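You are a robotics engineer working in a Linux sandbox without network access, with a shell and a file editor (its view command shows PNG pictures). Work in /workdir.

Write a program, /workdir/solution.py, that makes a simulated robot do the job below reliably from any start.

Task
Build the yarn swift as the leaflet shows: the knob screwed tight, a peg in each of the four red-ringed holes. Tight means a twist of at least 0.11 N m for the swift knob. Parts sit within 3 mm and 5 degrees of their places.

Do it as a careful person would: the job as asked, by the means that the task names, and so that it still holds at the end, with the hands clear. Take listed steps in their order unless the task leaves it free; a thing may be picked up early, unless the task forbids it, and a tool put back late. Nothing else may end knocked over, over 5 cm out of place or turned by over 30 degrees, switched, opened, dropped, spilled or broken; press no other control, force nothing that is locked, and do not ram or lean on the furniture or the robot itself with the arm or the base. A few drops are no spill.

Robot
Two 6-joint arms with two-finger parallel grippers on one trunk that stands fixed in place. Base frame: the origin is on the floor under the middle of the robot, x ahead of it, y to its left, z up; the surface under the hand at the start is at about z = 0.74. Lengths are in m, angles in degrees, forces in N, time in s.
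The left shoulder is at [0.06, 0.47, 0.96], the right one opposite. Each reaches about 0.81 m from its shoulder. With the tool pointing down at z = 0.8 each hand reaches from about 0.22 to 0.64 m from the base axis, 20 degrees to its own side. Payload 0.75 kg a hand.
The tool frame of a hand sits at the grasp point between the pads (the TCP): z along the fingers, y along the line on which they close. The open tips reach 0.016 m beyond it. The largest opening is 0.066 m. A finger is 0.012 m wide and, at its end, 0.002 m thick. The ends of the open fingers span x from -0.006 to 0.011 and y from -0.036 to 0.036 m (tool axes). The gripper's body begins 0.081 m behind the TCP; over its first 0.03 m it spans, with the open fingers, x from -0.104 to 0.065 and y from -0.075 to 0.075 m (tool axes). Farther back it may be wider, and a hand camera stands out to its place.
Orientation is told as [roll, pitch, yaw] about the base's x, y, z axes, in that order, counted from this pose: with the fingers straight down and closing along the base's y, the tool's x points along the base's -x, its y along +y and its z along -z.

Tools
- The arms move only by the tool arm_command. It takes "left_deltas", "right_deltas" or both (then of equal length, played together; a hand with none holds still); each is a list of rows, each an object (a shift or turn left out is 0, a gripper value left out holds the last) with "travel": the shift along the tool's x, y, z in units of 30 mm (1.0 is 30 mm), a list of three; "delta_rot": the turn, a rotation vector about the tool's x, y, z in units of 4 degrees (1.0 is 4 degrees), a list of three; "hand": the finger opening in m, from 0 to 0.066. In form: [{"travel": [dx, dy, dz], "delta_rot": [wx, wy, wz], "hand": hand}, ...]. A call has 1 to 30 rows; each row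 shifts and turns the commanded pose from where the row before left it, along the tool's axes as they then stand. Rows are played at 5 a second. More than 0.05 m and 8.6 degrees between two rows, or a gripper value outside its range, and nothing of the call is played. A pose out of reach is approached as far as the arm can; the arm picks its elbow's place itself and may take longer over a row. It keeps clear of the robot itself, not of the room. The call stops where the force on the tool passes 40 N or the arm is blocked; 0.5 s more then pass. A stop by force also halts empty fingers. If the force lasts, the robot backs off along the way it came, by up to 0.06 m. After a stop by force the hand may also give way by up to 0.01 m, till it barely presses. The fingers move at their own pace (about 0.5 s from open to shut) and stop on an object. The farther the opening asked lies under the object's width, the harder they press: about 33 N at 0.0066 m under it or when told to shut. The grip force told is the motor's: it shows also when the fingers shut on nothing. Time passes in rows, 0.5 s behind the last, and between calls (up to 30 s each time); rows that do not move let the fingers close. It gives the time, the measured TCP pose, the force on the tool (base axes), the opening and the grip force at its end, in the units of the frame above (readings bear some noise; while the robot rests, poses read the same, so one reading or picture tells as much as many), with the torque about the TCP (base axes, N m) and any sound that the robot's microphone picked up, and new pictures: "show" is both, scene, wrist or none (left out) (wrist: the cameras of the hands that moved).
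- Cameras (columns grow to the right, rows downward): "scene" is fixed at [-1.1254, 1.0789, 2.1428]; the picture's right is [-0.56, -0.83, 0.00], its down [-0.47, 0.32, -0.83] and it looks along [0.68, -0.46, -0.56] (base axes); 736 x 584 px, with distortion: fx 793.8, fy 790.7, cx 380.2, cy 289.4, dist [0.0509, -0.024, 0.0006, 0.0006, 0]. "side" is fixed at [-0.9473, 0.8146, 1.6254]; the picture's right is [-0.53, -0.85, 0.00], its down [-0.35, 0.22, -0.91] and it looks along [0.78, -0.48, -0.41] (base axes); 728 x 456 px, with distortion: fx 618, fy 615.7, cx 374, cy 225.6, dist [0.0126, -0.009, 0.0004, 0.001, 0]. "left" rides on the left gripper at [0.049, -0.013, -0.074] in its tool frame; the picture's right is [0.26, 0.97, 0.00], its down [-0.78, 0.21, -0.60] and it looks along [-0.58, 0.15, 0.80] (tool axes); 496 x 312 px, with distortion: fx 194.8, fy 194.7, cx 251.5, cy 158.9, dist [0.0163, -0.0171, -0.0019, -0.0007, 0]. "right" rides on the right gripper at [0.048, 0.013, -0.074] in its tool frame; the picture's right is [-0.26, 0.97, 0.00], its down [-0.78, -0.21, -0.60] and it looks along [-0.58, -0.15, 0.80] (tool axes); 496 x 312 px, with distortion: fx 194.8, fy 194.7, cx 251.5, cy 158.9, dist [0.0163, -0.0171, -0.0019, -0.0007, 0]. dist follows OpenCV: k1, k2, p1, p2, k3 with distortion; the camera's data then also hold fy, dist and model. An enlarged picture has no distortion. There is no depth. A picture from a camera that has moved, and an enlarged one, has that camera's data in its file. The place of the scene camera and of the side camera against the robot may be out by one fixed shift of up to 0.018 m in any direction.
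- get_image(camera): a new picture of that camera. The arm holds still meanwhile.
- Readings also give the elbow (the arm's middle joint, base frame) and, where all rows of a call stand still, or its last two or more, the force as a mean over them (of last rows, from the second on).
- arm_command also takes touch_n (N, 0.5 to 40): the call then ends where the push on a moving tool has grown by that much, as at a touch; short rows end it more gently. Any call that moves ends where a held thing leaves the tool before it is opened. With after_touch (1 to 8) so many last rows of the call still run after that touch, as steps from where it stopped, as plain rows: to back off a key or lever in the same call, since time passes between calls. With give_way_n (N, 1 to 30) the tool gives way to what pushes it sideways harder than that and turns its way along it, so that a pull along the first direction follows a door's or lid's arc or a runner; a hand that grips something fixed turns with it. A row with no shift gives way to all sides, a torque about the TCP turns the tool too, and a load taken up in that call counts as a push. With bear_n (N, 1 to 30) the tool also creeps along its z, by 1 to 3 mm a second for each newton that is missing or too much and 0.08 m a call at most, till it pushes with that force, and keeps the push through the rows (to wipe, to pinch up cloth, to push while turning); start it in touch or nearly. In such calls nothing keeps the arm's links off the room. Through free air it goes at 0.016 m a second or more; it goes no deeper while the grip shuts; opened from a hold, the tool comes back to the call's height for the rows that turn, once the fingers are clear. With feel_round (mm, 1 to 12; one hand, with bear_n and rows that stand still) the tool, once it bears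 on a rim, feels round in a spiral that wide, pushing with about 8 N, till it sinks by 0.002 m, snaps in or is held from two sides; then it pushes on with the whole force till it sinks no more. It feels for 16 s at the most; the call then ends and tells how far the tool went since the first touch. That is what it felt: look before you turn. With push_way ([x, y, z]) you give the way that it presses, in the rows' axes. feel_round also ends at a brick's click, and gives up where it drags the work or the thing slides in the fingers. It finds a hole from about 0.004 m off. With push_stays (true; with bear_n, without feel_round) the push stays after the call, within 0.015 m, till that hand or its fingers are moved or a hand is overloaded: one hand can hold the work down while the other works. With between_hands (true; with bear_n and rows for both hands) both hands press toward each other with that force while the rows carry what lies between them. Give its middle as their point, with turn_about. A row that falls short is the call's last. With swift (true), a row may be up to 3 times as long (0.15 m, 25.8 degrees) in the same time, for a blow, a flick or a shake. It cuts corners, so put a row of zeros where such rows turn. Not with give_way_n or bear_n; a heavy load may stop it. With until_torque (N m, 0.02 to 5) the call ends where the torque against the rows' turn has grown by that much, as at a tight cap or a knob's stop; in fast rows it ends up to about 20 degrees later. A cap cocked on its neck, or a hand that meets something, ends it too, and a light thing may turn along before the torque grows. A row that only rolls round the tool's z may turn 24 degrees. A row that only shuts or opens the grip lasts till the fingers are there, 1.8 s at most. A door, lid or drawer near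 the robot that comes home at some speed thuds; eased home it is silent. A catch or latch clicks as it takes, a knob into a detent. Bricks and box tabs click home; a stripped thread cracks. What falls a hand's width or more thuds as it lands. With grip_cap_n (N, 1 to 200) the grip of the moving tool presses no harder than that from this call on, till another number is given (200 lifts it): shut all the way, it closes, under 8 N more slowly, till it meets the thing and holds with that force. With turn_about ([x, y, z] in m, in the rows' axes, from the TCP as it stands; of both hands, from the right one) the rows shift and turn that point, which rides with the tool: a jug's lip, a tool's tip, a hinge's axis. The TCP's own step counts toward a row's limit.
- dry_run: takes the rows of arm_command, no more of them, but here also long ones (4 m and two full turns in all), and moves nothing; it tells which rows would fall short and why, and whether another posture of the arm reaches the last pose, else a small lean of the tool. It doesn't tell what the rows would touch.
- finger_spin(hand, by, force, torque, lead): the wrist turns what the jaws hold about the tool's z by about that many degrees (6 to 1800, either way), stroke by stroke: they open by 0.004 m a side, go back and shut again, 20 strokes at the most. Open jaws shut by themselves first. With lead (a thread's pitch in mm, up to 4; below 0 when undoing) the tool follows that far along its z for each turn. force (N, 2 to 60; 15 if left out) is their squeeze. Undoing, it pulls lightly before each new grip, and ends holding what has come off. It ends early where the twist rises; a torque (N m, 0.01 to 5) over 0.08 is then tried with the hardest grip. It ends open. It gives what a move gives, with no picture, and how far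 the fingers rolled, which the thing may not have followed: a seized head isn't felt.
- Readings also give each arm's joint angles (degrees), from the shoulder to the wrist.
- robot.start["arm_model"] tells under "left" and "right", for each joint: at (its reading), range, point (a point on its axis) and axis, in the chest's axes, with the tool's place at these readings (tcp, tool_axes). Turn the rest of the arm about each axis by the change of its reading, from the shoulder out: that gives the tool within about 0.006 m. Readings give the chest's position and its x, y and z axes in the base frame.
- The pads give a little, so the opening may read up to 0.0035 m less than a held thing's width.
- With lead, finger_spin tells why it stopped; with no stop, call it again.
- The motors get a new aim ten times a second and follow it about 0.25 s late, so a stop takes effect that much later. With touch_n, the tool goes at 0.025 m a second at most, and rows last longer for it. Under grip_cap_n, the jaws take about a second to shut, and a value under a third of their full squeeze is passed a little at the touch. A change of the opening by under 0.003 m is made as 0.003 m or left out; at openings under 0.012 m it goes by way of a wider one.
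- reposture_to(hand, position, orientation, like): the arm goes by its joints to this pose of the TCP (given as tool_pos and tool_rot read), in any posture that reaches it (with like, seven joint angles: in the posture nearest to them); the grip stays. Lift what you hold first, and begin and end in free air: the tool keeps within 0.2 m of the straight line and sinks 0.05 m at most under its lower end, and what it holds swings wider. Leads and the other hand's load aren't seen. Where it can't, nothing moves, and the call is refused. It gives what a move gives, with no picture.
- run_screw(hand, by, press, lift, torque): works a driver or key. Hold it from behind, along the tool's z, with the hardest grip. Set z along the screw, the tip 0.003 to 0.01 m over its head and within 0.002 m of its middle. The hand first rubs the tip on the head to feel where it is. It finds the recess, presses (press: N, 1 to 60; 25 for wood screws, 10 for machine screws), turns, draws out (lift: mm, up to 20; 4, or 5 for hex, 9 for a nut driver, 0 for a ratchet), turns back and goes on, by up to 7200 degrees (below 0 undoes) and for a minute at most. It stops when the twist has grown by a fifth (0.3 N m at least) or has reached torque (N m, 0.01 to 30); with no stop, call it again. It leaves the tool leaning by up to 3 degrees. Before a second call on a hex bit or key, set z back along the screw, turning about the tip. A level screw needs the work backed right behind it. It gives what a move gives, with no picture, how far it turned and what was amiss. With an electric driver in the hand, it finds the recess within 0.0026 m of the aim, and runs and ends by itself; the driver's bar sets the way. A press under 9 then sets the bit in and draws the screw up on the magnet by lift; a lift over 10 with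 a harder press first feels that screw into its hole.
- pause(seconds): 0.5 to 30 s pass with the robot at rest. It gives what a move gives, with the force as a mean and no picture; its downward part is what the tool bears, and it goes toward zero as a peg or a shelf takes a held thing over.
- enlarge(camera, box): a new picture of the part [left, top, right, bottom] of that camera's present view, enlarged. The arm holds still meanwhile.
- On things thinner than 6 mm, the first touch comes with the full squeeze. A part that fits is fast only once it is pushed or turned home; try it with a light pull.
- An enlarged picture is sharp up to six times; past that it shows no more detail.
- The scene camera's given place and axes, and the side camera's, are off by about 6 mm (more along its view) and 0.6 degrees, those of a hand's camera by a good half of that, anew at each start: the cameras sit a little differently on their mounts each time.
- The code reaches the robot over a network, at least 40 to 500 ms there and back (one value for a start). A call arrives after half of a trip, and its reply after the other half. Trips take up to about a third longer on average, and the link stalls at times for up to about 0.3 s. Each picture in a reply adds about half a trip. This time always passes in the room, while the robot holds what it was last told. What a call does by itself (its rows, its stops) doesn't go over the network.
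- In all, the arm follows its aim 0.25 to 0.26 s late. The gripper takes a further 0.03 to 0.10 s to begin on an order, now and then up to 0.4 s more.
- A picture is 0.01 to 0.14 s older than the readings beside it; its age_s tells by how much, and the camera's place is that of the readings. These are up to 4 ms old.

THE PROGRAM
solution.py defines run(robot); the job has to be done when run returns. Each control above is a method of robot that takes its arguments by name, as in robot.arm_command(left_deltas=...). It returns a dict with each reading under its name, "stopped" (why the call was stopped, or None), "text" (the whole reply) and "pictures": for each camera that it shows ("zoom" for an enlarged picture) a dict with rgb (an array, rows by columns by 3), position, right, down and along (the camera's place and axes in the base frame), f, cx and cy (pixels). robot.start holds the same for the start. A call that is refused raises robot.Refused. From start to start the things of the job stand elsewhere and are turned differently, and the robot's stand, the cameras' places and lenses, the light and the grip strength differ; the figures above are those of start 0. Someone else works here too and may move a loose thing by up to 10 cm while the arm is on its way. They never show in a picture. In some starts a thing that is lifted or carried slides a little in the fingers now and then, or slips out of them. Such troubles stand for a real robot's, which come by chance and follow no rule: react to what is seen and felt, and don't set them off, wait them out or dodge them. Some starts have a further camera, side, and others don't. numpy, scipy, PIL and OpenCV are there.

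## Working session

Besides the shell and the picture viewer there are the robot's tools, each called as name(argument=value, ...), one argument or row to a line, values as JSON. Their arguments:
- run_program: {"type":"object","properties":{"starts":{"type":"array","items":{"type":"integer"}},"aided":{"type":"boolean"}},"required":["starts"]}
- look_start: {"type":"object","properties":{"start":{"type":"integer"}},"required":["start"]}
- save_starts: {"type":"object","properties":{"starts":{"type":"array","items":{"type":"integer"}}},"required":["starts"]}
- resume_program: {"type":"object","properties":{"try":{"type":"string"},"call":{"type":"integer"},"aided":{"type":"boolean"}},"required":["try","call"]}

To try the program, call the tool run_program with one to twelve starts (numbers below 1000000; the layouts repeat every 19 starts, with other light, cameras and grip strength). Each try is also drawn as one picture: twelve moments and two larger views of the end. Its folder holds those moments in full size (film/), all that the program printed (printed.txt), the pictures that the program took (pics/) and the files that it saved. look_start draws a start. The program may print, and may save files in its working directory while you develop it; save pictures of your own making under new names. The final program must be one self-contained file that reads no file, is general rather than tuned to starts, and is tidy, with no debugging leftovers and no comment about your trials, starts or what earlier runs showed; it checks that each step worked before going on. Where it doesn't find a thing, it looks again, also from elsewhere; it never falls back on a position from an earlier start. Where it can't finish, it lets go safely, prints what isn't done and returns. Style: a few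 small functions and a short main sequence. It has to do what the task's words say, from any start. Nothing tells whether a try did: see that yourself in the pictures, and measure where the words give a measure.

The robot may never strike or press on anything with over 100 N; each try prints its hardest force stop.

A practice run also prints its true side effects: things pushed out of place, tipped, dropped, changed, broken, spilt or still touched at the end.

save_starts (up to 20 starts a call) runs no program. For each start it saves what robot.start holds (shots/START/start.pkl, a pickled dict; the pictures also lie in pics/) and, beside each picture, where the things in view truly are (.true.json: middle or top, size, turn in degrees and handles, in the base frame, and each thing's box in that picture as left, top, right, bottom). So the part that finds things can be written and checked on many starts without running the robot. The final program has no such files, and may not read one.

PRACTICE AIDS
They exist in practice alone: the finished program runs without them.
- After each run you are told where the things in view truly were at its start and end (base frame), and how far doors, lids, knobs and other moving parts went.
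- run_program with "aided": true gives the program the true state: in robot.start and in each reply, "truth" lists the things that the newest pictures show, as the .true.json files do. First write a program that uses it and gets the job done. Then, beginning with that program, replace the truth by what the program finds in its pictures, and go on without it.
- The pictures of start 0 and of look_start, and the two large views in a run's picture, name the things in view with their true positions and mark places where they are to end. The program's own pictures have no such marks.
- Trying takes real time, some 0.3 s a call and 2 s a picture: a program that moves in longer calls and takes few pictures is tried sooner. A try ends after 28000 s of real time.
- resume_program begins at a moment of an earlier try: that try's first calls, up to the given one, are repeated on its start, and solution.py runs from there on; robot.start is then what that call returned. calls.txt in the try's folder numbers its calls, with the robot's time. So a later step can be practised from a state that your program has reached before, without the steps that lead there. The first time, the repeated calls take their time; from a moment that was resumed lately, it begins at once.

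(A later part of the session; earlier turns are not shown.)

run_program(
  starts=[8],
  aided=true,
)

```text
start 8: the program ran to its end; ended at 42 s after 51 calls; force stops 0; side effects: none; picture: runs/003_start8/film.png
truly, at the start (base frame, m): swift foot middle [0.383, 0.044, 0.775], turned -79.0 degrees; bearing collar middle [0.432, -0.414, 0.756], turned -145.0 degrees; pale swift arm middle [0.495, 0.274, 0.754], turned 0.0 degrees; dark swift arm middle [0.495, 0.34, 0.754], turned 0.0 degrees; yarn peg middle [0.339, -0.483, 0.803], turned -84.0 degrees; yarn peg middle [0.399, -0.477, 0.803], turned -84.0 degrees; yarn peg middle [0.458, -0.472, 0.803], turned -84.0 degrees; yarn peg middle [0.518, -0.466, 0.803], turned -84.0 degrees; swift knob middle [0.475, -0.304, 0.751], turned -76.0 degrees; peg tray middle [0.425, -0.44, 0.752], turned -84.0 degrees; long tray middle [0.495, 0.307, 0.745], turned -90.0 degrees
truly, at the end (base frame, m): swift foot middle [0.383, 0.044, 0.775], turned -79.0 degrees; bearing collar middle [0.432, -0.414, 0.756], turned -145.0 degrees; pale swift arm middle [0.495, 0.274, 0.754], turned 0.0 degrees; dark swift arm middle [0.495, 0.34, 0.754], turned 0.0 degrees; yarn peg middle [0.339, -0.483, 0.803], turned -84.0 degrees; yarn peg middle [0.399, -0.477, 0.803], turned -84.0 degrees; yarn peg middle [0.458, -0.472, 0.803], turned -84.0 degrees; yarn peg middle [0.518, -0.466, 0.803], turned -84.0 degrees; swift knob middle [0.475, -0.304, 0.751], turned -76.0 degrees; long tray middle [0.495, 0.307, 0.745], turned -90.0 degrees; peg tray middle [0.425, -0.44, 0.752], turned -84.0 degrees; leaflet middle [0.815, -0.019, 0.873], turned -107.0 degrees
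45.7, 25.8, 0.0, 76.7, -1.3, 77.9, 51.8] None
30.6 cmd [360. -50. 925.] err [ 35.3 -82.3  14.8] [-1.3 -0.6 -5.8] [-2.7, -25.3, 0.8] [45.7, 25.9, 0.0, 76.5, -1.3, 78.2, 51.8] None
31.4 cmd [360. -50. 926.] err [ 35.2 -82.4  14. ] [-1.3 -0.6 -5.8] [-2.6, -23.2, 1.6] [45.7, 25.9, 0.0, 76.4, -1.3, 78.3, 51.8] None
32.1 cmd [360. -50. 925.] err [ 35.2 -82.6  15.2] [-1.3 -0.6 -5.8] [-2.3, -24.3, 1.3] [45.7, 25.9, 0.0, 76.4, -1.3, 78.4, 51.8] None
32.9 cmd [360. -50. 924.] err [ 35.3 -82.5  16.2] [-1.3 -0.6 -5.8] [-0.7, -22.3, 4.7] [45.7, 25.9, 0.0, 76.4, -1.3, 78.4, 51.8] None
33.6 cmd [360. -50. 923.] err [ 35.4 -82.5  17.3] [-1.3 -0.6 -5.9] [-0.3, -21.9, 4.0] [45.7, 25.9, 0.0, 76.3, -1.3, 78.4, 51.8] None
34.4 cmd [360. -50. 922.] err [ 35.5 -82.4  18.3] [-1.3 -0.6 -5.9] [0.0, -21.8, 4.7] [45.7, 25.9, 0.0, 76.3, -1.3, 78.3, 51.8] None
35.1 cmd [360. -50. 921.] err [ 36.1 -82.   19.1] [-1.1 -0.7 -5.9] [0.3, -21.2, 5.8] [45.7, 26.0, 0.0, 76.3, -1.3, 78.1, 51.9] None
35.9 cmd [360. -50. 920.] err [ 36.3 -81.8  20. ] [-1.  -0.8 -5.9] [1.7, -21.6, 5.8] [45.7, 26.0, 0.0, 76.3, -1.3, 78.0, 51.9] None
36.6 cmd [360. -50. 917.] err [ 36.6 -81.5  22.9] [-1.  -1.  -5.9] [1.7, -20.2, 7.3] [45.7, 26.0, 0.0, 76.3, -1.3, 77.9, 51.9] None
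37.4 cmd [360. -50. 914.] err [ 36.8 -81.3  26. ] [-1.  -1.  -5.9] [2.0, -19.7, 7.5] [45.7, 26.0, 0.0, 76.4, -1.3, 77.8, 51.9] None
38.1 cmd [360. -50. 920.] err [ 36.2 -81.6  20.1] [-1.1 -0.7 -6. ] [-2.2, -23.0, 3.0] [45.7, 26.0, 0.0, 76.2, -1.3, 78.2, 51.9] None

t: 41.7
left_tool_pos: [0.3864, 0.0269, 0.9497]
left_tool_rot: [3.1, 0.6, 3.4]
left_force: [0.1, 18.8, -3.2]
left_mean force: [-0.53, 18.05, -3.44]
left_wrist_torque: [-1.5, -0.13, -0.14]
left_opening: 0.0659
left_grip_force: 0.1
left_joint angles: [54.0, 47.8, 0.0, 36.2, -1.1, 99.0, 57.2]
left_elbow: [0.2139, 0.2581, 1.118]
right_tool_pos: [0.3963, -0.1316, 0.9404]
right_tool_rot: [-1.1, -0.8, -6.0]
right_force: [-0.9, -21.4, 3.4]
right_mean force: [-0.23, -21.91, 2.97]
right_wrist_torque: [2.4, 0.05, -0.05]
right_opening: 0.0659
right_grip_force: 0.0
right_joint angles: [45.7, 26.0, 0.0, 76.2, -1.3, 78.2, 51.9]
right_elbow: [0.1892, -0.3369, 1.203]
chest position: [0.0, -0.0001, 0.96]
chest axes: [[1.0, 0.0, 0.0], [0.0, 1.0, 0.0], [0.0, 0.0, 1.0]]
right hand would fall short: row 1 (row 1: the arm is stretched; short by 0.009 m and 0.0 degrees; no clear posture reaches the last pose from here; it does with the tool turned by [11.0, -11.0, 0.0] degrees about the base axes)
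taken
```

```bash
cd /workdir; d=$(ls -dt runs/*/ | head -1); cat $d/printed.txt | grep -v '^left_\|^chest'
```

```text
2.8 cmd [360. -50. 920.] err [ 36.1 -80.7  22.8] [-0.2 -1.2 -5.7] [-2.2, -23.1, 8.8] [45.7, 25.3, 0.0, 76.9, -1.0, 77.1, 51.5] None
t: 2.8
right_tool_pos: [0.3961, -0.1307, 0.9428]
right_tool_rot: [-0.1, -1.2, -5.7]
right_force: [-2.2, -23.1, 8.8]
right_wrist_torque: [2.97, 0.18, -0.01]
right_opening: 0.0659
right_grip_force: 0.0
right_joint angles: [45.7, 25.3, 0.0, 76.9, -1.0, 77.1, 51.5]
right_elbow: [0.187, -0.3399, 1.2059]
right hand out of reach, approached as far as the arm can: row 11 (row 11: the arm would meet the other arm; short by 0.018 m and 0.0 degrees)
right joints allow a turn about the tool's z of: [120.0, -220.0]
3.5 cmd [360. -50. 920.] err [ 36.2 -80.6  22.5] [-0.2 -1.2 -5.7] [-1.9, -22.9, 7.6] [45.7, 25.3, 0.0, 76.9, -1.0, 77.2, 51.5] None
4.3 cmd [360. -50. 920.] err [ 36.1 -80.8  22.3] [-0.2 -1.2 -5.7] [-1.6, -22.9, 8.1] [45.7, 25.4, 0.0, 76.9, -1.0, 77.2, 51.5] None
5.0 cmd [361. -50. 920.] err [ 36.1 -80.3  22.3] [-0.4 -1.1 -5.7] [-3.1, -24.0, 7.2] [45.6, 25.7, 0.0, 76.4, -1.0, 77.4, 51.5] None
5.8 cmd [362. -50. 920.] err [ 35.5 -80.1  22. ] [-0.4 -1.1 -5.7] [-3.1, -23.4, 7.4] [45.6, 25.8, 0.0, 76.3, -1.1, 77.5, 51.5] None
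6.5 cmd [363. -50. 920.] err [ 35.4 -79.5  21.5] [-0.4 -1.1 -5.7] [-2.4, -25.0, 7.5] [45.6, 26.0, 0.0, 76.0, -1.1, 77.6, 51.5] None
7.3 cmd [364. -50. 920.] err [ 34.6 -79.5  21.2] [-0.4 -1.1 -5.6] [-3.0, -24.2, 7.7] [45.6, 26.0, 0.0, 75.9, -1.1, 77.6, 51.4] None
8.0 cmd [365. -50. 920.] err [ 33.7 -79.5  21. ] [-0.4 -1.1 -5.6] [-2.1, -23.1, 6.3] [45.6, 26.1, 0.0, 75.9, -1.1, 77.6, 51.4] None
8.8 cmd [366. -50. 920.] err [ 32.7 -79.2  20.9] [-0.5 -1.1 -5.6] [-2.7, -22.4, 6.5] [45.6, 26.1, 0.0, 75.9, -1.1, 77.6, 51.4] None
9.5 cmd [365. -50. 920.] err [ 33.8 -79.2  20.8] [-0.5 -1.1 -5.6] [-2.1, -21.9, 7.0] [45.6, 26.1, 0.0, 75.9, -1.1, 77.6, 51.3] None
10.3 cmd [364. -50. 920.] err [ 34.8 -79.2  20.6] [-0.5 -1.1 -5.5] [2.2, -17.1, 7.6] [45.6, 26.2, 0.0, 75.9, -1.1, 77.6, 51.3] None
11.0 cmd [363. -50. 920.] err [ 35.8 -79.3  20.5] [-0.5 -1.1 -5.5] [3.7, -16.2, 8.3] [45.6, 26.2, 0.0, 75.9, -1.1, 77.6, 51.3] None
11.8 cmd [362. -50. 920.] err [ 36.7 -79.3  20.5] [-0.5 -1.1 -5.6] [0.7, -19.8, 4.6] [45.6, 26.2, 0.0, 75.9, -1.1, 77.6, 51.3] None
12.6 cmd [361. -50. 920.] err [ 37.4 -79.8  20.1] [-0.4 -1.  -5.7] [6.5, -13.3, 9.5] [45.6, 26.1, 0.0, 76.0, -1.1, 77.6, 51.4] None
13.3 cmd [360. -50. 920.] err [ 37.8 -80.1  20.1] [-0.5 -1.  -5.9] [5.7, -13.5, 10.9] [45.6, 26.0, 0.0, 76.3, -1.1, 77.5, 51.7] None
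14.1 cmd [357. -50. 920.] err [ 38.8 -81.1  19.9] [-0.6 -1.  -6.2] [6.1, -13.1, 10.5] [45.7, 25.6, 0.0, 76.9, -1.1, 77.3, 52.1] None
14.8 cmd [354. -50. 920.] err [ 40.3 -81.7  19.7] [-0.6 -1.  -6.5] [6.3, -13.9, 8.9] [45.8, 25.4, 0.0, 77.3, -1.1, 77.1, 52.4] None
15.6 cmd [360. -50. 920.] err [ 34.2 -81.7  19.7] [-0.6 -1.  -6.5] [-1.4, -22.2, 5.0] [45.8, 25.4, 0.0, 77.3, -1.1, 77.2, 52.5] None

16.3 cmd [360. -49. 920.] err [ 34.5 -82.8  19.9] [-0.7 -0.9 -6.3] [-3.1, -25.0, 5.4] [45.8, 25.5, 0.0, 77.1, -1.2, 77.4, 52.3] None
17.1 cmd [360. -48. 920.] err [ 35.1 -83.6  19.8] [-0.8 -1.  -6.3] [-3.1, -24.3, 5.4] [45.8, 25.6, 0.0, 77.0, -1.2, 77.5, 52.3] None
17.8 cmd [360. -47. 920.] err [ 36.  -83.9  20. ] [-0.9 -1.  -6.3] [-2.9, -25.2, 5.6] [45.8, 25.8, 0.0, 76.6, -1.2, 77.6, 52.3] None
18.6 cmd [360. -46. 920.] err [ 37.3 -84.3  19.8] [-0.9 -1.  -6.4] [-1.1, -26.6, 5.1] [45.7, 26.1, 0.0, 76.1, -1.2, 77.8, 52.3] None
19.3 cmd [360. -45. 920.] err [ 37.8 -85.   20. ] [-0.9 -1.  -6.4] [-3.0, -25.8, 5.8] [45.7, 26.2, 0.0, 75.9, -1.2, 77.9, 52.3] None
20.1 cmd [360. -44. 920.] err [ 38.  -85.9  19.9] [-0.9 -1.  -6.3] [-3.3, -25.9, 4.9] [45.7, 26.3, 0.0, 75.9, -1.2, 77.9, 52.3] None
20.8 cmd [360. -45. 920.] err [ 38.1 -84.8  19.8] [-0.9 -1.  -6.3] [-0.7, -23.3, 6.2] [45.7, 26.3, 0.0, 75.8, -1.3, 77.9, 52.3] None
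21.6 cmd [360. -46. 920.] err [ 38.2 -83.8  19.8] [-0.9 -1.  -6.3] [-0.7, -24.7, 6.1] [45.7, 26.3, 0.0, 75.8, -1.3, 77.9, 52.3] None
22.4 cmd [360. -47. 920.] err [ 38.2 -82.8  19.7] [-0.9 -1.  -6.3] [1.8, -20.0, 7.1] [45.7, 26.3, 0.0, 75.8, -1.3, 77.9, 52.3] None
23.1 cmd [360. -48. 920.] err [ 38.2 -81.8  19.6] [-0.9 -1.  -6.3] [4.0, -17.8, 8.7] [45.7, 26.3, 0.0, 75.8, -1.3, 77.9, 52.3] None
23.9 cmd [360. -49. 920.] err [ 38.4 -80.5  19.4] [-0.8 -1.  -6.3] [6.4, -15.3, 8.5] [45.7, 26.3, 0.0, 76.0, -1.3, 77.7, 52.3] None
24.6 cmd [360. -50. 920.] err [ 37.6 -80.2  18.9] [-0.8 -1.  -6.3] [6.3, -13.9, 8.6] [45.7, 26.2, 0.0, 76.1, -1.3, 77.7, 52.3] None
25.4 cmd [360. -53. 920.] err [ 36.3 -77.7  19. ] [-0.9 -1.  -6.1] [5.9, -14.1, 8.8] [45.7, 26.0, 0.0, 76.6, -1.2, 77.5, 52.0] None
26.1 cmd [360. -56. 920.] err [ 34.8 -76.4  18.7] [-0.7 -0.9 -5.7] [5.4, -12.0, 8.5] [45.7, 25.5, 0.0, 77.4, -1.2, 77.1, 51.7] None
26.9 cmd [360. -50. 920.] err [ 35.1 -82.1  18.8] [-0.8 -0.9 -5.8] [-2.6, -24.7, 3.6] [45.7, 25.7, 0.0, 77.1, -1.2, 77.4, 51.7] None

27.6 cmd [360. -50. 921.] err [ 35.1 -82.1  17.9] [-0.9 -0.9 -5.8] [-1.4, -24.3, 3.3] [45.7, 25.7, 0.0, 77.0, -1.2, 77.5, 51.7] None
28.4 cmd [360. -50. 922.] err [ 35.  -82.2  17. ] [-1.  -0.7 -5.8] [-2.6, -23.1, 2.9] [45.7, 25.7, 0.0, 76.9, -1.2, 77.6, 51.8] None
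29.1 cmd [360. -50. 923.] err [ 34.9 -82.4  16.3] [-1.1 -0.6 -5.8] [-2.8, -25.2, 2.0] [45.7, 25.8, 0.0, 76.7, -1.3, 77.9, 51.8] None
29.9 cmd [360. -50. 924.] err [ 35.  -82.2  15.5] [-1.1 -0.6 -5.8] [-1.2, -21.5, 2.6] [45.7, 25.8, 0.0, 76.7, -1.3, 77.9, 51.8] None
30.6 cmd [360. -50. 925.] err [ 35.3 -82.3  14.8] [-1.3 -0.6 -5.8] [-2.7, -25.3, 0.8] [45.7, 25.9, 0.0, 76.5, -1.3, 78.2, 51.8] None
31.4 cmd [360. -50. 926.] err [ 35.2 -82.4  14. ] [-1.3 -0.6 -5.8] [-2.6, -23.2, 1.6] [45.7, 25.9, 0.0, 76.4, -1.3, 78.3, 51.8] None
32.1 cmd [360. -50. 925.] err [ 35.2 -82.6  15.2] [-1.3 -0.6 -5.8] [-2.3, -24.3, 1.3] [45.7, 25.9, 0.0, 76.4, -1.3, 78.4, 51.8] None
32.9 cmd [360. -50. 924.] err [ 35.3 -82.5  16.2] [-1.3 -0.6 -5.8] [-0.7, -22.3, 4.7] [45.7, 25.9, 0.0, 76.4, -1.3, 78.4, 51.8] None
33.6 cmd [360. -50. 923.] err [ 35.4 -82.5  17.3] [-1.3 -0.6 -5.9] [-0.3, -21.9, 4.0] [45.7, 25.9, 0.0, 76.3, -1.3, 78.4, 51.8] None
34.4 cmd [360. -50. 922.] err [ 35.5 -82.4  18.3] [-1.3 -0.6 -5.9] [0.0, -21.8, 4.7] [45.7, 25.9, 0.0, 76.3, -1.3, 78.3, 51.8] None
35.1 cmd [360. -50. 921.] err [ 36.1 -82.   19.1] [-1.1 -0.7 -5.9] [0.3, -21.2, 5.8] [45.7, 26.0, 0.0, 76.3, -1.3, 78.1, 51.9] None
35.9 cmd [360. -50. 920.] err [ 36.3 -81.8  20. ] [-1.  -0.8 -5.9] [1.7, -21.6, 5.8] [45.7, 26.0, 0.0, 76.3, -1.3, 78.0, 51.9] None
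36.6 cmd [360. -50. 917.] err [ 36.6 -81.5  22.9] [-1.  -1.  -5.9] [1.7, -20.2, 7.3] [45.7, 26.0, 0.0, 76.3, -1.3, 77.9, 51.9] None
37.4 cmd [360. -50. 914.] err [ 36.8 -81.3  26. ] [-1.  -1.  -5.9] [2.0, -19.7, 7.5] [45.7, 26.0, 0.0, 76.4, -1.3, 77.8, 51.9] None
38.1 cmd [360. -50. 920.] err [ 36.2 -81.6  20.1] [-1.1 -0.7 -6. ] [-2.2, -23.0, 3.0] [45.7, 26.0, 0.0, 76.2, -1.3, 78.2, 51.9] None

t: 41.7
right_tool_pos: [0.3963, -0.1316, 0.9404]
right_tool_rot: [-1.1, -0.8, -6.0]
right_force: [-0.9, -21.4, 3.4]
right_mean force: [-0.23, -21.91, 2.97]
right_wrist_torque: [2.4, 0.05, -0.05]
right_opening: 0.0659
right_grip_force: 0.0
right_joint angles: [45.7, 26.0, 0.0, 76.2, -1.3, 78.2, 51.9]
right_elbow: [0.1892, -0.3369, 1.203]
right hand would fall short: row 1 (row 1: the arm is stretched; short by 0.009 m and 0.0 degrees; no clear posture reaches the last pose from here; it does with the tool turned by [11.0, -11.0, 0.0] degrees about the base axes)
taken
```

```bash
cd /workdir
cat > dev/head0.py <<'EOF'
import numpy as np, pickle
from scipy.spatial.transform import Rotation as Rot
R0=np.diag([-1.,1,-1])
def Rz(a): return Rot.from_euler('z',a,degrees=True).as_matrix()
def pose(r,h): return np.array(r[h+'_tool_pos']), Rot.from_euler('xyz',r[h+'_tool_rot'],degrees=True).as_matrix()@R0
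def rows(p0,Ra,p1,Rb,step=0.03,ang=6,extra=0):
    rv=Rot.from_matrix(Ra.T@Rb).as_rotvec()
    n=max(1,int(np.ceil(max(np.linalg.norm(p1-p0)/step,np.degrees(np.linalg.norm(rv))/ang))))
    out=[]
    for i in range(n):
        R=Ra@Rot.from_rotvec(rv*i/n).as_matrix()
        out.append({'travel':list(R.T@(p1-p0)/n/0.03),'delta_rot':list(np.degrees(rv)/n/4)})
    return out+[{}]*extra
LOG=open('log.txt','w'); REC=[]
def log(*a): print(*a,file=LOG,flush=True)
class Arm:
    def __init__(s,robot,h):
        s.robot,s.h=robot,h; s.p,s.R=pose(robot.start,h); s.r=robot.start
    def go(s,p1,R1=None,step=0.03,extra=0,hand=None,**k):
        R1=s.R if R1 is None else R1; h=s.h
        rr=rows(s.p,s.R,np.array(p1),R1,step=step,extra=extra)
        if hand is not None: rr[0]=dict(rr[0],hand=hand)
        for i in range(0,len(rr),30):
            r=s.robot.arm_command(**{h+'_deltas':rr[i:i+30]},**k)
        s.p,s.R=np.array(p1,float),R1; s.r=r
        pm,Rm=pose(r,h)
        log(h[0],r['t'],'cmd',np.round(s.p*1000,1),'err',np.round((pm-s.p)*1000,1),np.round(np.degrees(Rot.from_matrix(Rm@s.R.T).as_rotvec()),1),r[h+'_force'],r[h+'_joint angles'],r[h+'_opening'],r['stopped'] or '')
        REC.append((h,s.p,s.R,{k:v for k,v in r.items() if k!='pictures'}))
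        return r
def dump(): pickle.dump(REC,open('rec.pkl','wb'))
EOF
cat dev/head0.py - > solution.py <<'EOF'
def run(robot):
    L,A=Arm(robot,'left'),Arm(robot,'right')
    L.go([0.36,0.40,1.0],R0)
    A.go([0.36,-0.02,0.92],R0)
    for i in range(2): A.go(A.p)
    for ax in range(3):
        for d in [1,1,1,1,1,1,1,1,-1,-1,-1,-1,-1,-1,-1,-1,-3,-3,6]:
            A.go(A.p+np.eye(3)[ax]*d*0.001)
        log()
    dump()
EOF
```

```text
(no output)
```

run_program(
  starts=[8],
)

```text
start 8: the program ran to its end; ended at 51 s after 61 calls; force stops 0; side effects: none; picture: runs/004_start8/film.png
truly, at the start (base frame, m): swift foot middle [0.383, 0.044, 0.775], turned -79.0 degrees; bearing collar middle [0.432, -0.414, 0.756], turned -145.0 degrees; pale swift arm middle [0.495, 0.274, 0.754], turned 0.0 degrees; dark swift arm middle [0.495, 0.34, 0.754], turned 0.0 degrees; yarn peg middle [0.339, -0.483, 0.803], turned -84.0 degrees; yarn peg middle [0.399, -0.477, 0.803], turned -84.0 degrees; yarn peg middle [0.458, -0.472, 0.803], turned -84.0 degrees; yarn peg middle [0.518, -0.466, 0.803], turned -84.0 degrees; swift knob middle [0.475, -0.304, 0.751], turned -76.0 degrees; peg tray middle [0.425, -0.44, 0.752], turned -84.0 degrees; long tray middle [0.495, 0.307, 0.745], turned -90.0 degrees
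truly, at the end (base frame, m): swift foot middle [0.383, 0.044, 0.775], turned -79.0 degrees; bearing collar middle [0.432, -0.414, 0.756], turned -145.0 degrees; pale swift arm middle [0.495, 0.274, 0.754], turned 0.0 degrees; dark swift arm middle [0.495, 0.34, 0.754], turned 0.0 degrees; yarn peg middle [0.339, -0.483, 0.803], turned -84.0 degrees; yarn peg middle [0.399, -0.477, 0.803], turned -84.0 degrees; yarn peg middle [0.458, -0.472, 0.803], turned -84.0 degrees; yarn peg middle [0.518, -0.466, 0.803], turned -84.0 degrees; swift knob middle [0.475, -0.304, 0.751], turned -76.0 degrees; long tray middle [0.495, 0.307, 0.745], turned -90.0 degrees; pink napkin middle [0.355, 0.681, 0.76], its own corners [[0.352, 0.669, 0.74], [0.341, 0.628, 0.741], [0.415, 0.624, 0.741], [0.378, 0.756, 0.741]], 20% lying open; yellow napkin middle [0.544, 0.638, 0.754], its own corners [[0.605, 0.729, 0.752], [0.556, 0.674, 0.741], [0.474, 0.529, 0.742], [0.518, 0.703, 0.741]], 29% lying open
```

```bash
cd /workdir; d=$(ls -dt runs/*/ | head -1); ls $d; cat $d/log.txt | cut -c1-150
```

```text
calls.txt
film
film.png
log.txt
pics
printed.txt
rec.pkl
solution.py
l 3.4 cmd [ 360.  400. 1000.] err [ 0.5 -1.6 -4. ] [-0.7  0.2  0.2] [6.4, -1.6, 0.6] [12.9, -8.0, 0.0, 111.4, 0.8, 76.7, 12.9] 0.0659 
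r 6.5 cmd [360. -20. 920.] err [-0.1 -4.4 -2.4] [-0.4 -0.1 -0. ] [-4.6, -7.3, -1.4] [56.2, 40.4, 0.0, 55.8, -0.2, 84.1, 56.1] 0.0659 
r 7.3 cmd [360. -20. 920.] err [ 0.  -3.7 -2.1] [-0.3 -0.1 -0. ] [-5.4, -7.9, -1.2] [56.2, 40.5, 0.0, 55.5, -0.3, 84.1, 56.2] 0.0659 
r 8.0 cmd [360. -20. 920.] err [ 0.1 -3.7 -2.1] [-0.3 -0.2 -0. ] [-4.6, -7.6, -1.0] [56.2, 40.5, 0.0, 55.5, -0.3, 84.2, 56.2] 0.0659 
r 8.8 cmd [361. -20. 920.] err [-0.2 -2.7 -1.8] [-0.3 -0.1 -0. ] [-5.3, -8.0, -1.2] [56.2, 40.8, 0.0, 54.9, -0.3, 84.5, 56.2] 0.0659 
r 9.6 cmd [362. -20. 920.] err [-0.5 -1.7 -1.9] [-0.4 -0.1 -0. ] [-5.5, -7.3, -2.1] [56.2, 41.3, 0.0, 54.2, -0.3, 84.8, 56.2] 0.0659 
r 10.3 cmd [363. -20. 920.] err [-0.5 -0.5 -1.8] [-0.4 -0.1 -0. ] [-5.7, -7.7, -1.5] [56.2, 41.6, 0.0, 53.5, -0.3, 85.2, 56.2] 0.0659 
r 11.1 cmd [364. -20. 920.] err [ 0.1 -0.5 -1.3] [-0.4 -0.1 -0.2] [-6.0, -8.1, -1.6] [56.0, 41.9, 0.0, 52.9, -0.3, 85.4, 56.2] 0.0659 
r 11.8 cmd [365. -20. 920.] err [-0.8 -0.5 -1.3] [-0.4 -0.1 -0.2] [-5.4, -7.5, -1.5] [56.0, 41.9, 0.0, 52.9, -0.3, 85.4, 56.2] 0.0659 
r 12.6 cmd [366. -20. 920.] err [ 0.3 -0.4 -2.3] [-0.4 -0.1 -0.2] [-5.1, -7.9, -0.9] [55.9, 42.3, 0.0, 52.4, -0.3, 85.6, 56.0] 0.0659 
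r 13.3 cmd [367. -20. 920.] err [-0.1 -0.2 -2.3] [-0.4 -0.1 -0.2] [-5.8, -7.3, -1.5] [55.8, 42.4, 0.0, 52.1, -0.3, 85.7, 56.0] 0.0659 
r 14.1 cmd [368. -20. 920.] err [-0.2 -0.6 -2.1] [-0.4 -0.1 -0.2] [-4.4, -5.8, -0.7] [55.7, 42.4, 0.0, 52.1, -0.3, 85.7, 55.9] 0.0659 
r 14.8 cmd [367. -20. 920.] err [ 0.8 -0.5 -1. ] [-0.4 -0.2 -0.2] [-5.5, -7.5, -1.1] [55.7, 42.5, 0.0, 51.8, -0.3, 86.0, 55.9] 0.0659 
r 15.6 cmd [366. -20. 920.] err [ 1.8 -0.6 -1.1] [-0.4 -0.2 -0.2] [1.0, 1.7, 2.1] [55.7, 42.5, 0.0, 51.8, -0.3, 85.9, 55.9] 0.0659 
r 16.3 cmd [365. -20. 920.] err [ 2.3 -1.8 -3.5] [-0.6  0.  -0.2] [3.0, 3.7, 1.4] [55.7, 42.5, 0.0, 52.3, -0.3, 85.8, 55.9] 0.0659 
r 17.1 cmd [364. -20. 920.] err [ 3.2 -1.9 -4.5] [-0.7  0.1 -0.2] [3.6, 4.4, 1.9] [55.7, 42.4, 0.0, 52.5, -0.3, 85.7, 55.9] 0.0659 
r 17.8 cmd [363. -20. 920.] err [ 3.9 -2.2 -5. ] [-0.8  0.1 -0.2] [4.9, 5.3, 0.6] [55.7, 42.4, 0.0, 52.6, -0.3, 85.7, 55.9] 0.0659 
r 18.6 cmd [362. -20. 920.] err [ 2.8 -2.5 -6.7] [-1.   0.2 -0.2] [3.8, 6.5, 0.3] [55.9, 42.4, 0.0, 53.0, -0.3, 85.5, 56.0] 0.0659 
r 19.3 cmd [361. -20. 920.] err [ 3.2 -2.4 -7.8] [-1.   0.3 -0.2] [4.1, 7.4, 0.9] [55.9, 42.4, 0.0, 53.2, -0.3, 85.4, 56.1] 0.0659 
r 20.1 cmd [360. -20. 920.] err [ 2.7 -1.8 -8.2] [-1.1  0.3 -0.1] [4.5, 6.6, 1.1] [56.1, 42.4, 0.0, 53.4, -0.3, 85.4, 56.2] 0.0659 
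r 20.8 cmd [357. -20. 920.] err [  1.5  -2.8 -14.1] [-1.6  0.7 -0.1] [6.3, 9.6, 1.0] [56.4, 42.3, 0.0, 54.6, -0.3, 84.8, 56.5] 0.0659 
r 21.6 cmd [354. -20. 920.] err [  1.8  -2.  -14.4] [-1.6  0.7 -0.2] [6.5, 10.1, -0.3] [56.7, 42.1, 0.0, 55.0, -0.3, 84.6, 56.8] 0.0659 
r 22.3 cmd [360. -20. 920.] err [ -0.6  -1.5 -10.4] [-1.2  0.4 -0.2] [-1.6, -2.5, -1.8] [56.4, 42.1, 0.0, 54.2, -0.3, 84.9, 56.6] 0.0659 

r 23.2 cmd [360. -19. 920.] err [-0.2 -2.4 -9.5] [-1.2  0.3 -0.2] [-2.3, -3.7, -2.5] [56.4, 42.1, 0.0, 54.1, -0.3, 84.9, 56.6] 0.0659 
r 23.9 cmd [360. -18. 920.] err [ 0.8 -1.8 -5.6] [-0.8  0.1 -0.2] [-3.5, -4.4, -2.3] [56.4, 42.1, 0.0, 53.3, -0.3, 85.3, 56.6] 0.0659 
r 24.7 cmd [360. -17. 920.] err [ 0.9 -2.8 -5.5] [-0.8  0.1 -0.2] [-2.9, -3.0, -0.6] [56.4, 42.1, 0.0, 53.3, -0.3, 85.3, 56.6] 0.0659 
r 25.4 cmd [360. -16. 920.] err [ 1.8 -2.6 -3.2] [-0.6 -0.1 -0.3] [-4.8, -7.1, -1.6] [56.4, 42.2, 0.0, 52.8, -0.3, 85.5, 56.6] 0.0659 
r 26.2 cmd [360. -15. 920.] err [ 2.2 -2.8 -1.4] [-0.4 -0.2 -0.3] [-6.6, -8.0, -1.3] [56.4, 42.2, 0.0, 52.4, -0.3, 85.7, 56.6] 0.0659 
r 27.0 cmd [360. -14. 920.] err [ 1.6 -3.5 -2.3] [-0.5 -0.1 -0.2] [-5.4, -8.4, -1.4] [56.4, 42.3, 0.0, 52.3, -0.3, 85.7, 56.6] 0.0659 
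r 27.7 cmd [360. -13. 920.] err [ 1.6 -2.7 -1.3] [-0.4 -0.2 -0.2] [-4.7, -8.1, -2.2] [56.5, 42.6, 0.0, 51.6, -0.3, 86.0, 56.7] 0.0659 
r 28.5 cmd [360. -12. 920.] err [ 2.5 -2.5 -1.3] [-0.4 -0.2 -0.2] [-5.6, -8.6, -1.7] [56.6, 43.0, 0.0, 50.8, -0.3, 86.4, 56.7] 0.0659 
r 29.2 cmd [360. -13. 920.] err [ 2.5 -1.4 -1.3] [-0.4 -0.2 -0.2] [-5.1, -8.2, -1.5] [56.6, 43.1, 0.0, 50.8, -0.3, 86.4, 56.7] 0.0659 
r 30.0 cmd [360. -14. 920.] err [ 1.7 -1.4 -2.8] [-0.6 -0.1 -0.2] [2.7, 2.6, 0.8] [56.6, 43.0, 0.0, 51.1, -0.3, 86.3, 56.7] 0.0659 
r 30.7 cmd [360. -15. 920.] err [ 1.7 -1.  -5.2] [-0.7  0.  -0.2] [2.8, 4.6, 1.0] [56.6, 43.0, 0.0, 51.6, -0.3, 86.0, 56.7] 0.0659 
r 31.5 cmd [360. -16. 920.] err [ 1.2 -0.1 -6. ] [-0.8  0.1 -0.2] [4.3, 4.9, 1.8] [56.6, 43.0, 0.0, 51.8, -0.3, 85.9, 56.7] 0.0659 
r 32.2 cmd [360. -17. 920.] err [ 0.3 -0.9 -9.6] [-1.1  0.3 -0.2] [4.1, 7.2, 0.5] [56.5, 43.0, 0.0, 52.5, -0.3, 85.7, 56.7] 0.0659 
r 33.0 cmd [360. -18. 920.] err [  0.4  -0.3 -10.9] [-1.2  0.3 -0.2] [4.6, 6.7, 0.5] [56.5, 43.0, 0.0, 52.8, -0.3, 85.5, 56.7] 0.0659 
r 33.7 cmd [360. -19. 920.] err [  0.4  -0.6 -12.4] [-1.4  0.5 -0.2] [5.4, 9.6, 0.3] [56.4, 42.9, 0.0, 53.1, -0.3, 85.4, 56.6] 0.0659 
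r 34.5 cmd [360. -20. 920.] err [  0.3  -0.9 -14.4] [-1.6  0.6 -0.2] [6.5, 9.1, -0.2] [56.4, 42.9, 0.0, 53.6, -0.3, 85.1, 56.6] 0.0659 
r 35.2 cmd [360. -23. 920.] err [  0.4  -0.4 -15.7] [-1.7  0.7 -0.2] [6.9, 11.2, -0.1] [56.2, 42.5, 0.0, 54.6, -0.4, 84.7, 56.4] 0.0659 
r 36.0 cmd [360. -26. 920.] err [  0.2   0.2 -14.7] [-1.6  0.6 -0.2] [7.3, 10.0, -0.9] [56.1, 41.8, 0.0, 55.6, -0.4, 84.3, 56.3] 0.0659 
r 36.9 cmd [360. -20. 920.] err [ 1.8 -2.8 -8.3] [-1.   0.2 -0.2] [-3.2, -4.5, -1.7] [56.1, 41.9, 0.0, 54.3, -0.4, 84.8, 56.3] 0.0659 

r 37.7 cmd [360. -20. 921.] err [ 2.  -2.4 -6.7] [-0.9  0.2 -0.2] [-2.6, -4.7, -2.7] [56.1, 41.9, 0.0, 53.8, -0.4, 85.2, 56.3] 0.0659 
r 38.5 cmd [360. -20. 922.] err [ 2.  -2.3 -7.6] [-0.9  0.1 -0.2] [-2.7, -4.4, -1.3] [56.1, 41.9, 0.0, 53.8, -0.4, 85.2, 56.3] 0.0659 
r 39.2 cmd [360. -20. 923.] err [ 1.6 -2.  -7.9] [-1.   0.2 -0.1] [-2.8, -4.2, -1.9] [56.2, 41.9, 0.0, 53.6, -0.4, 85.5, 56.3] 0.0659 
r 40.0 cmd [360. -20. 924.] err [ 1.5 -2.  -8.7] [-1.   0.2 -0.1] [-1.4, -2.1, -1.8] [56.2, 41.9, 0.0, 53.6, -0.4, 85.5, 56.3] 0.0659 
r 40.7 cmd [360. -20. 925.] err [ 1.2 -2.4 -9.6] [-1.1  0.3 -0.1] [-2.4, -3.3, -2.0] [56.2, 41.9, 0.0, 53.5, -0.4, 85.7, 56.3] 0.0659 
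r 41.5 cmd [360. -20. 926.] err [  1.3  -2.4 -10.4] [-1.1  0.2 -0.1] [-2.2, -2.3, -3.2] [56.2, 41.9, 0.0, 53.5, -0.4, 85.7, 56.3] 0.0659 
r 42.2 cmd [360. -20. 927.] err [ 1.3 -1.9 -9.2] [-1.   0.2 -0.1] [-2.0, -3.6, -3.1] [56.2, 41.9, 0.0, 53.1, -0.4, 86.0, 56.3] 0.0659 
r 43.0 cmd [360. -20. 928.] err [  1.2  -2.1 -10.1] [-1.1  0.2 -0.1] [1.1, 1.9, -1.0] [56.2, 41.9, 0.0, 53.1, -0.4, 86.1, 56.3] 0.0659 
r 43.7 cmd [360. -20. 927.] err [ 1.2 -2.  -8.9] [-1.1  0.2 -0.1] [-0.2, -0.8, -1.2] [56.2, 41.9, 0.0, 53.1, -0.4, 86.1, 56.3] 0.0659 
r 44.5 cmd [360. -20. 926.] err [ 1.2 -2.  -7.8] [-1.   0.2 -0.1] [1.2, 0.7, -1.3] [56.2, 41.8, 0.0, 53.1, -0.4, 86.1, 56.3] 0.0659 
r 45.2 cmd [360. -20. 925.] err [ 1.2 -2.  -6.7] [-1.   0.2 -0.1] [1.8, 2.4, 0.0] [56.2, 41.8, 0.0, 53.1, -0.4, 86.1, 56.3] 0.0659 
r 46.0 cmd [360. -20. 924.] err [ 1.5 -1.4 -5.7] [-0.9  0.1 -0.1] [2.5, 3.4, 1.4] [56.2, 41.8, 0.0, 53.1, -0.4, 85.9, 56.3] 0.0659 
r 46.7 cmd [360. -20. 923.] err [ 1.5 -1.4 -4.7] [-0.9  0.1 -0.1] [2.4, 3.7, 1.2] [56.2, 41.8, 0.0, 53.1, -0.4, 85.9, 56.3] 0.0659 
r 47.5 cmd [360. -20. 922.] err [ 1.4 -1.5 -5.4] [-0.8  0.1 -0.1] [3.1, 4.0, 0.6] [56.2, 41.8, 0.0, 53.5, -0.4, 85.5, 56.3] 0.0659 
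r 48.2 cmd [360. -20. 921.] err [ 1.7 -1.6 -5.3] [-0.8  0.1 -0.1] [3.8, 4.9, 0.9] [56.2, 41.8, 0.0, 53.7, -0.4, 85.3, 56.3] 0.0659 
r 49.0 cmd [360. -20. 920.] err [ 1.2 -1.8 -5.4] [-0.9  0.1 -0.1] [3.7, 6.0, 1.5] [56.2, 41.8, 0.0, 53.9, -0.4, 85.1, 56.3] 0.0659 
r 49.7 cmd [360. -20. 917.] err [ 1.8 -1.2 -3.4] [-0.7  0.  -0.1] [2.9, 3.4, 2.0] [56.2, 41.8, 0.0, 54.1, -0.4, 84.7, 56.3] 0.0659 
r 50.5 cmd [360. -20. 914.] err [ 2.  -0.7 -1.3] [-0.5 -0.2 -0.1] [1.1, 1.3, 1.5] [56.2, 41.8, 0.0, 54.3, -0.4, 84.3, 56.3] 0.0659 
r 51.2 cmd [360. -20. 920.] err [ 1.2 -2.2 -7.8] [-0.9  0.1 -0.1] [-1.8, -2.2, -2.2] [56.2, 41.8, 0.0, 54.3, -0.4, 84.7, 56.3] 0.0659 
```

```bash
cd /workdir
cat >> dev/head0.py <<'EOF'
def proj(c,p):
    d=np.array(p)-c['position']; z=d@c['along']
    return np.array([c['cx']+c['f']*(d@c['right'])/z, c['cy']+c['f']*(d@c['down'])/z])
PICS=[]
def snap(A,tag,box=None):
    r=A.robot.get_image(camera=A.h) if box is None else A.robot.enlarge(camera=A.h,box=[float(b) for b in box])
    pic=list(r['pictures'].values())[0]
    PICS.append(dict(tag=tag,h=A.h,pic=pic,r={k:v for k,v in A.r.items() if k!='pictures'},cmd=(A.p,A.R),truth=r.get('truth')))
    return pic
def dump(): pickle.dump(REC,open('rec.pkl','wb')); pickle.dump(PICS,open('pics.pkl','wb'))
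def truth(robot,name): return [t for t in robot.start['truth'] if t['name']==name]
EOF
cat dev/head0.py - > solution.py <<'EOF'
def run(robot):
    L,A=Arm(robot,'left'),Arm(robot,'right')
    f=np.array(truth(robot,'swift foot')[0]['centre'])
    s=np.array(truth(robot,'pale swift arm')[0]['centre'])
    L.go([s[0]+0.03,s[1]+0.03,0.95],R0); snap(L,'slats')
    L.go([s[0]+0.03,s[1],0.81],R0); c=snap(L,'pale'); u,v=proj(c,s); snap(L,'palez',[u-80,v-50,u+80,v+50])
    L.go([0.36,0.40,1.0],R0)
    for z in (0.95,0.87,0.84):
        A.go([f[0],f[1]-0.02,z],R0); c=snap(A,'foot')
    u,v=proj(c,f); snap(A,'footz',[u-80,v-50,u+80,v+50])
    A.go(A.p,hand=0.03,extra=3); snap(A,'foot30')
    A.go(A.p,hand=0.0,extra=3); c=snap(A,'foot0'); snap(A,'foot0z',[180,100,340,200])
    A.go([f[0],f[1]-0.02,0.95],hand=0.066)
    k=np.array(truth(robot,'swift knob')[0]['centre'])
    A.go([k[0],k[1],0.95],R0); snap(A,'right_high')
    A.go([k[0],k[1],0.80],R0); c=snap(A,'knob'); u,v=proj(c,k); snap(A,'knobz',[u-80,v-50,u+80,v+50])
    A.go([k[0],k[1],0.90],R0)
    k=np.array(truth(robot,'yarn peg')[1]['centre'])
    A.go([k[0],k[1],0.90],Rz(-90)@R0); c=snap(A,'peg'); u,v=proj(c,k); snap(A,'pegz',[u-80,v-50,u+80,v+50])
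    dump()
EOF
```

```text
(no output)
```

run_program(
  starts=[8],
  aided=true,
)

```text
start 8: the program ran to its end; ended at 28 s after 28 calls; force stops 0; side effects: none; picture: runs/005_start8/film.png
truly, at the start (base frame, m): swift foot middle [0.383, 0.044, 0.775], turned -79.0 degrees; bearing collar middle [0.432, -0.414, 0.756], turned -145.0 degrees; pale swift arm middle [0.495, 0.274, 0.754], turned 0.0 degrees; dark swift arm middle [0.495, 0.34, 0.754], turned 0.0 degrees; yarn peg middle [0.339, -0.483, 0.803], turned -84.0 degrees; yarn peg middle [0.399, -0.477, 0.803], turned -84.0 degrees; yarn peg middle [0.458, -0.472, 0.803], turned -84.0 degrees; yarn peg middle [0.518, -0.466, 0.803], turned -84.0 degrees; swift knob middle [0.475, -0.304, 0.751], turned -76.0 degrees; peg tray middle [0.425, -0.44, 0.752], turned -84.0 degrees; long tray middle [0.495, 0.307, 0.745], turned -90.0 degrees
truly, at the end (base frame, m): swift foot middle [0.383, 0.044, 0.775], turned -79.0 degrees; bearing collar middle [0.432, -0.414, 0.756], turned -145.0 degrees; pale swift arm middle [0.495, 0.274, 0.754], turned 0.0 degrees; dark swift arm middle [0.495, 0.34, 0.754], turned 0.0 degrees; yarn peg middle [0.339, -0.483, 0.803], turned -84.0 degrees; yarn peg middle [0.399, -0.477, 0.803], turned -84.0 degrees; yarn peg middle [0.458, -0.472, 0.803], turned -84.0 degrees; yarn peg middle [0.518, -0.466, 0.803], turned -84.0 degrees; swift knob middle [0.475, -0.304, 0.751], turned -76.0 degrees; peg tray middle [0.425, -0.44, 0.752], turned -84.0 degrees; long tray middle [0.495, 0.307, 0.745], turned -90.0 degrees; pink napkin middle [0.355, 0.681, 0.76], its own corners [[0.352, 0.669, 0.74], [0.341, 0.628, 0.741], [0.415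, 0.624, 0.741], [0.378, 0.756, 0.741]], 20% lying open; yellow napkin middle [0.544, 0.638, 0.754], its own corners [[0.605, 0.729, 0.752], [0.556, 0.674, 0.741], [0.474, 0.529, 0.742], [0.518, 0.703, 0.741]], 29% lying open
```

```bash
cd /workdir; d=$(ls -dt runs/*/ | head -1); cat $d/log.txt | cut -c1-150; cat > dev/sheet.py <<'EOF'
import sys,pickle,cv2,numpy as np
def sheet(ims,out,cols=3,size=(496,312),tags=None):
    ims=[cv2.resize(i,size,interpolation=cv2.INTER_AREA) for i in ims]
    if tags:
        for i,t in zip(ims,tags): cv2.putText(i,str(t),(3,12),0,0.45,(255,255,0),1)
    while len(ims)%cols: ims.append(ims[0]*0)
    cv2.imwrite(out,np.vstack([np.hstack(ims[r*cols:r*cols+cols]) for r in range(len(ims)//cols)])[...,::-1])
if __name__=='__main__':
    P=pickle.load(open(sys.argv[1]+'/pics.pkl','rb'))
    idx=eval(sys.argv[2]) if len(sys.argv)>2 else range(len(P))
    print([(i,P[i]['tag'],P[i]['pic']['rgb'].shape[:2]) for i in idx])
    sheet([P[i]['pic']['rgb'] for i in idx],'pics/sheet.png',tags=[f"{i} {P[i]['tag']}" for i in idx])
EOF
python3 dev/sheet.py $d
```

```text
l 3.0 cmd [525. 304. 950.] err [-2.7  1.  -1.1] [-0.5  0.4  0.4] [-7.1, 2.6, -1.8] [19.4, 28.4, 0.0, 70.6, 0.6, 81.2, 19.6] 0.0659 
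l 4.6 cmd [525. 274. 810.] err [-0.6 -2.6  3.9] [-1.  -0.1 -0. ] [0.6, 1.2, 1.6] [22.8, 39.7, 0.0, 77.9, 1.0, 61.9, 22.3] 0.0659 
l 7.3 cmd [ 360.  400. 1000.] err [ 0.8  0.5 -4.8] [-1.   0.2  0.1] [5.4, -2.2, 0.6] [12.4, -8.0, 0.0, 111.6, 1.1, 76.4, 12.1] 0.0659 
r 10.7 cmd [383.  24. 950.] err [ -1.9 -21.2  -5.5] [-1.3  0.5  0.1] [0.8, 2.4, -0.2] [55.9, 58.5, 0.0, 16.3, -0.3, 106.6, 55.7] 0.0659 
r 12.0 cmd [383.  24. 870.] err [  0.4 -20.8   2.2] [-0.7  0.1  0. ] [-2.7, -3.0, 1.2] [55.8, 53.3, 0.0, 40.4, -0.3, 87.0, 55.8] 0.0659 
r 13.0 cmd [383.  24. 840.] err [  1.4 -19.4   5.9] [-0.3 -0.2 -0. ] [0.5, -0.1, 1.8] [55.8, 54.2, 0.0, 43.7, -0.3, 82.2, 55.8] 0.0659 
r 14.7 cmd [383.  24. 840.] err [  1.3 -20.    2.9] [-0.5 -0.1 -0. ] [-3.0, -4.7, 0.5] [55.7, 54.5, 0.0, 43.7, -0.3, 82.2, 55.8] 0.03 
r 16.4 cmd [383.  24. 840.] err [  0.9 -20.4   0.8] [-0.6 -0.1 -0. ] [2.3, 2.5, 1.6] [55.7, 54.5, 0.0, 44.1, -0.3, 81.8, 55.8] 0.0 
r 18.1 cmd [383.  24. 950.] err [  1.1 -20.6   5.8] [-0.1 -0.4 -0.2] [-1.7, -2.2, 0.8] [55.7, 58.6, 0.0, 13.9, -0.3, 107.4, 55.8] 0.0659 
r 21.2 cmd [ 475. -304.  950.] err [  0.7 -18.6  -3.8] [-0.6  1.3 -0.2] [6.8, 3.2, 0.5] [19.6, 19.5, 0.0, 85.4, -0.1, 76.6, 19.8] 0.0659 
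r 22.9 cmd [ 475. -304.  800.] err [  3.  -19.3   9.5] [-0.1 -0.1 -0. ] [1.0, 0.2, 2.3] [19.4, 30.3, 0.0, 96.5, -0.1, 53.2, 19.3] 0.0659 
r 24.4 cmd [ 475. -304.  900.] err [ -0.1 -19.6  -8.9] [-0.6  1.5  0. ] [1.6, 0.3, -2.9] [19.5, 23.0, 0.0, 91.1, -0.1, 67.7, 19.4] 0.0659 
r 28.0 cmd [ 399. -477.  900.] err [  1.9 -18.6  -0.3] [0.3 0.6 0.4] [5.3, 0.3, -1.2] [-4.4, 5.2, 0.0, 115.7, 0.3, 59.8, 84.9] 0.0659 
[(0, 'slats', (312, 496)), (1, 'pale', (312, 496)), (2, 'palez', (312, 496)), (3, 'foot', (312, 496)), (4, 'foot', (312, 496)), (5, 'foot', (312, 496)), (6, 'footz', (312, 496)), (7, 'foot30', (312, 496)), (8, 'foot0', (312, 496)), (9, 'foot0z', (312, 496)), (10, 'right_high', (312, 496)), (11, 'knob', (312, 496)), (12, 'knobz', (312, 496)), (13, 'peg', (312, 496)), (14, 'pegz', (312, 496))]
```

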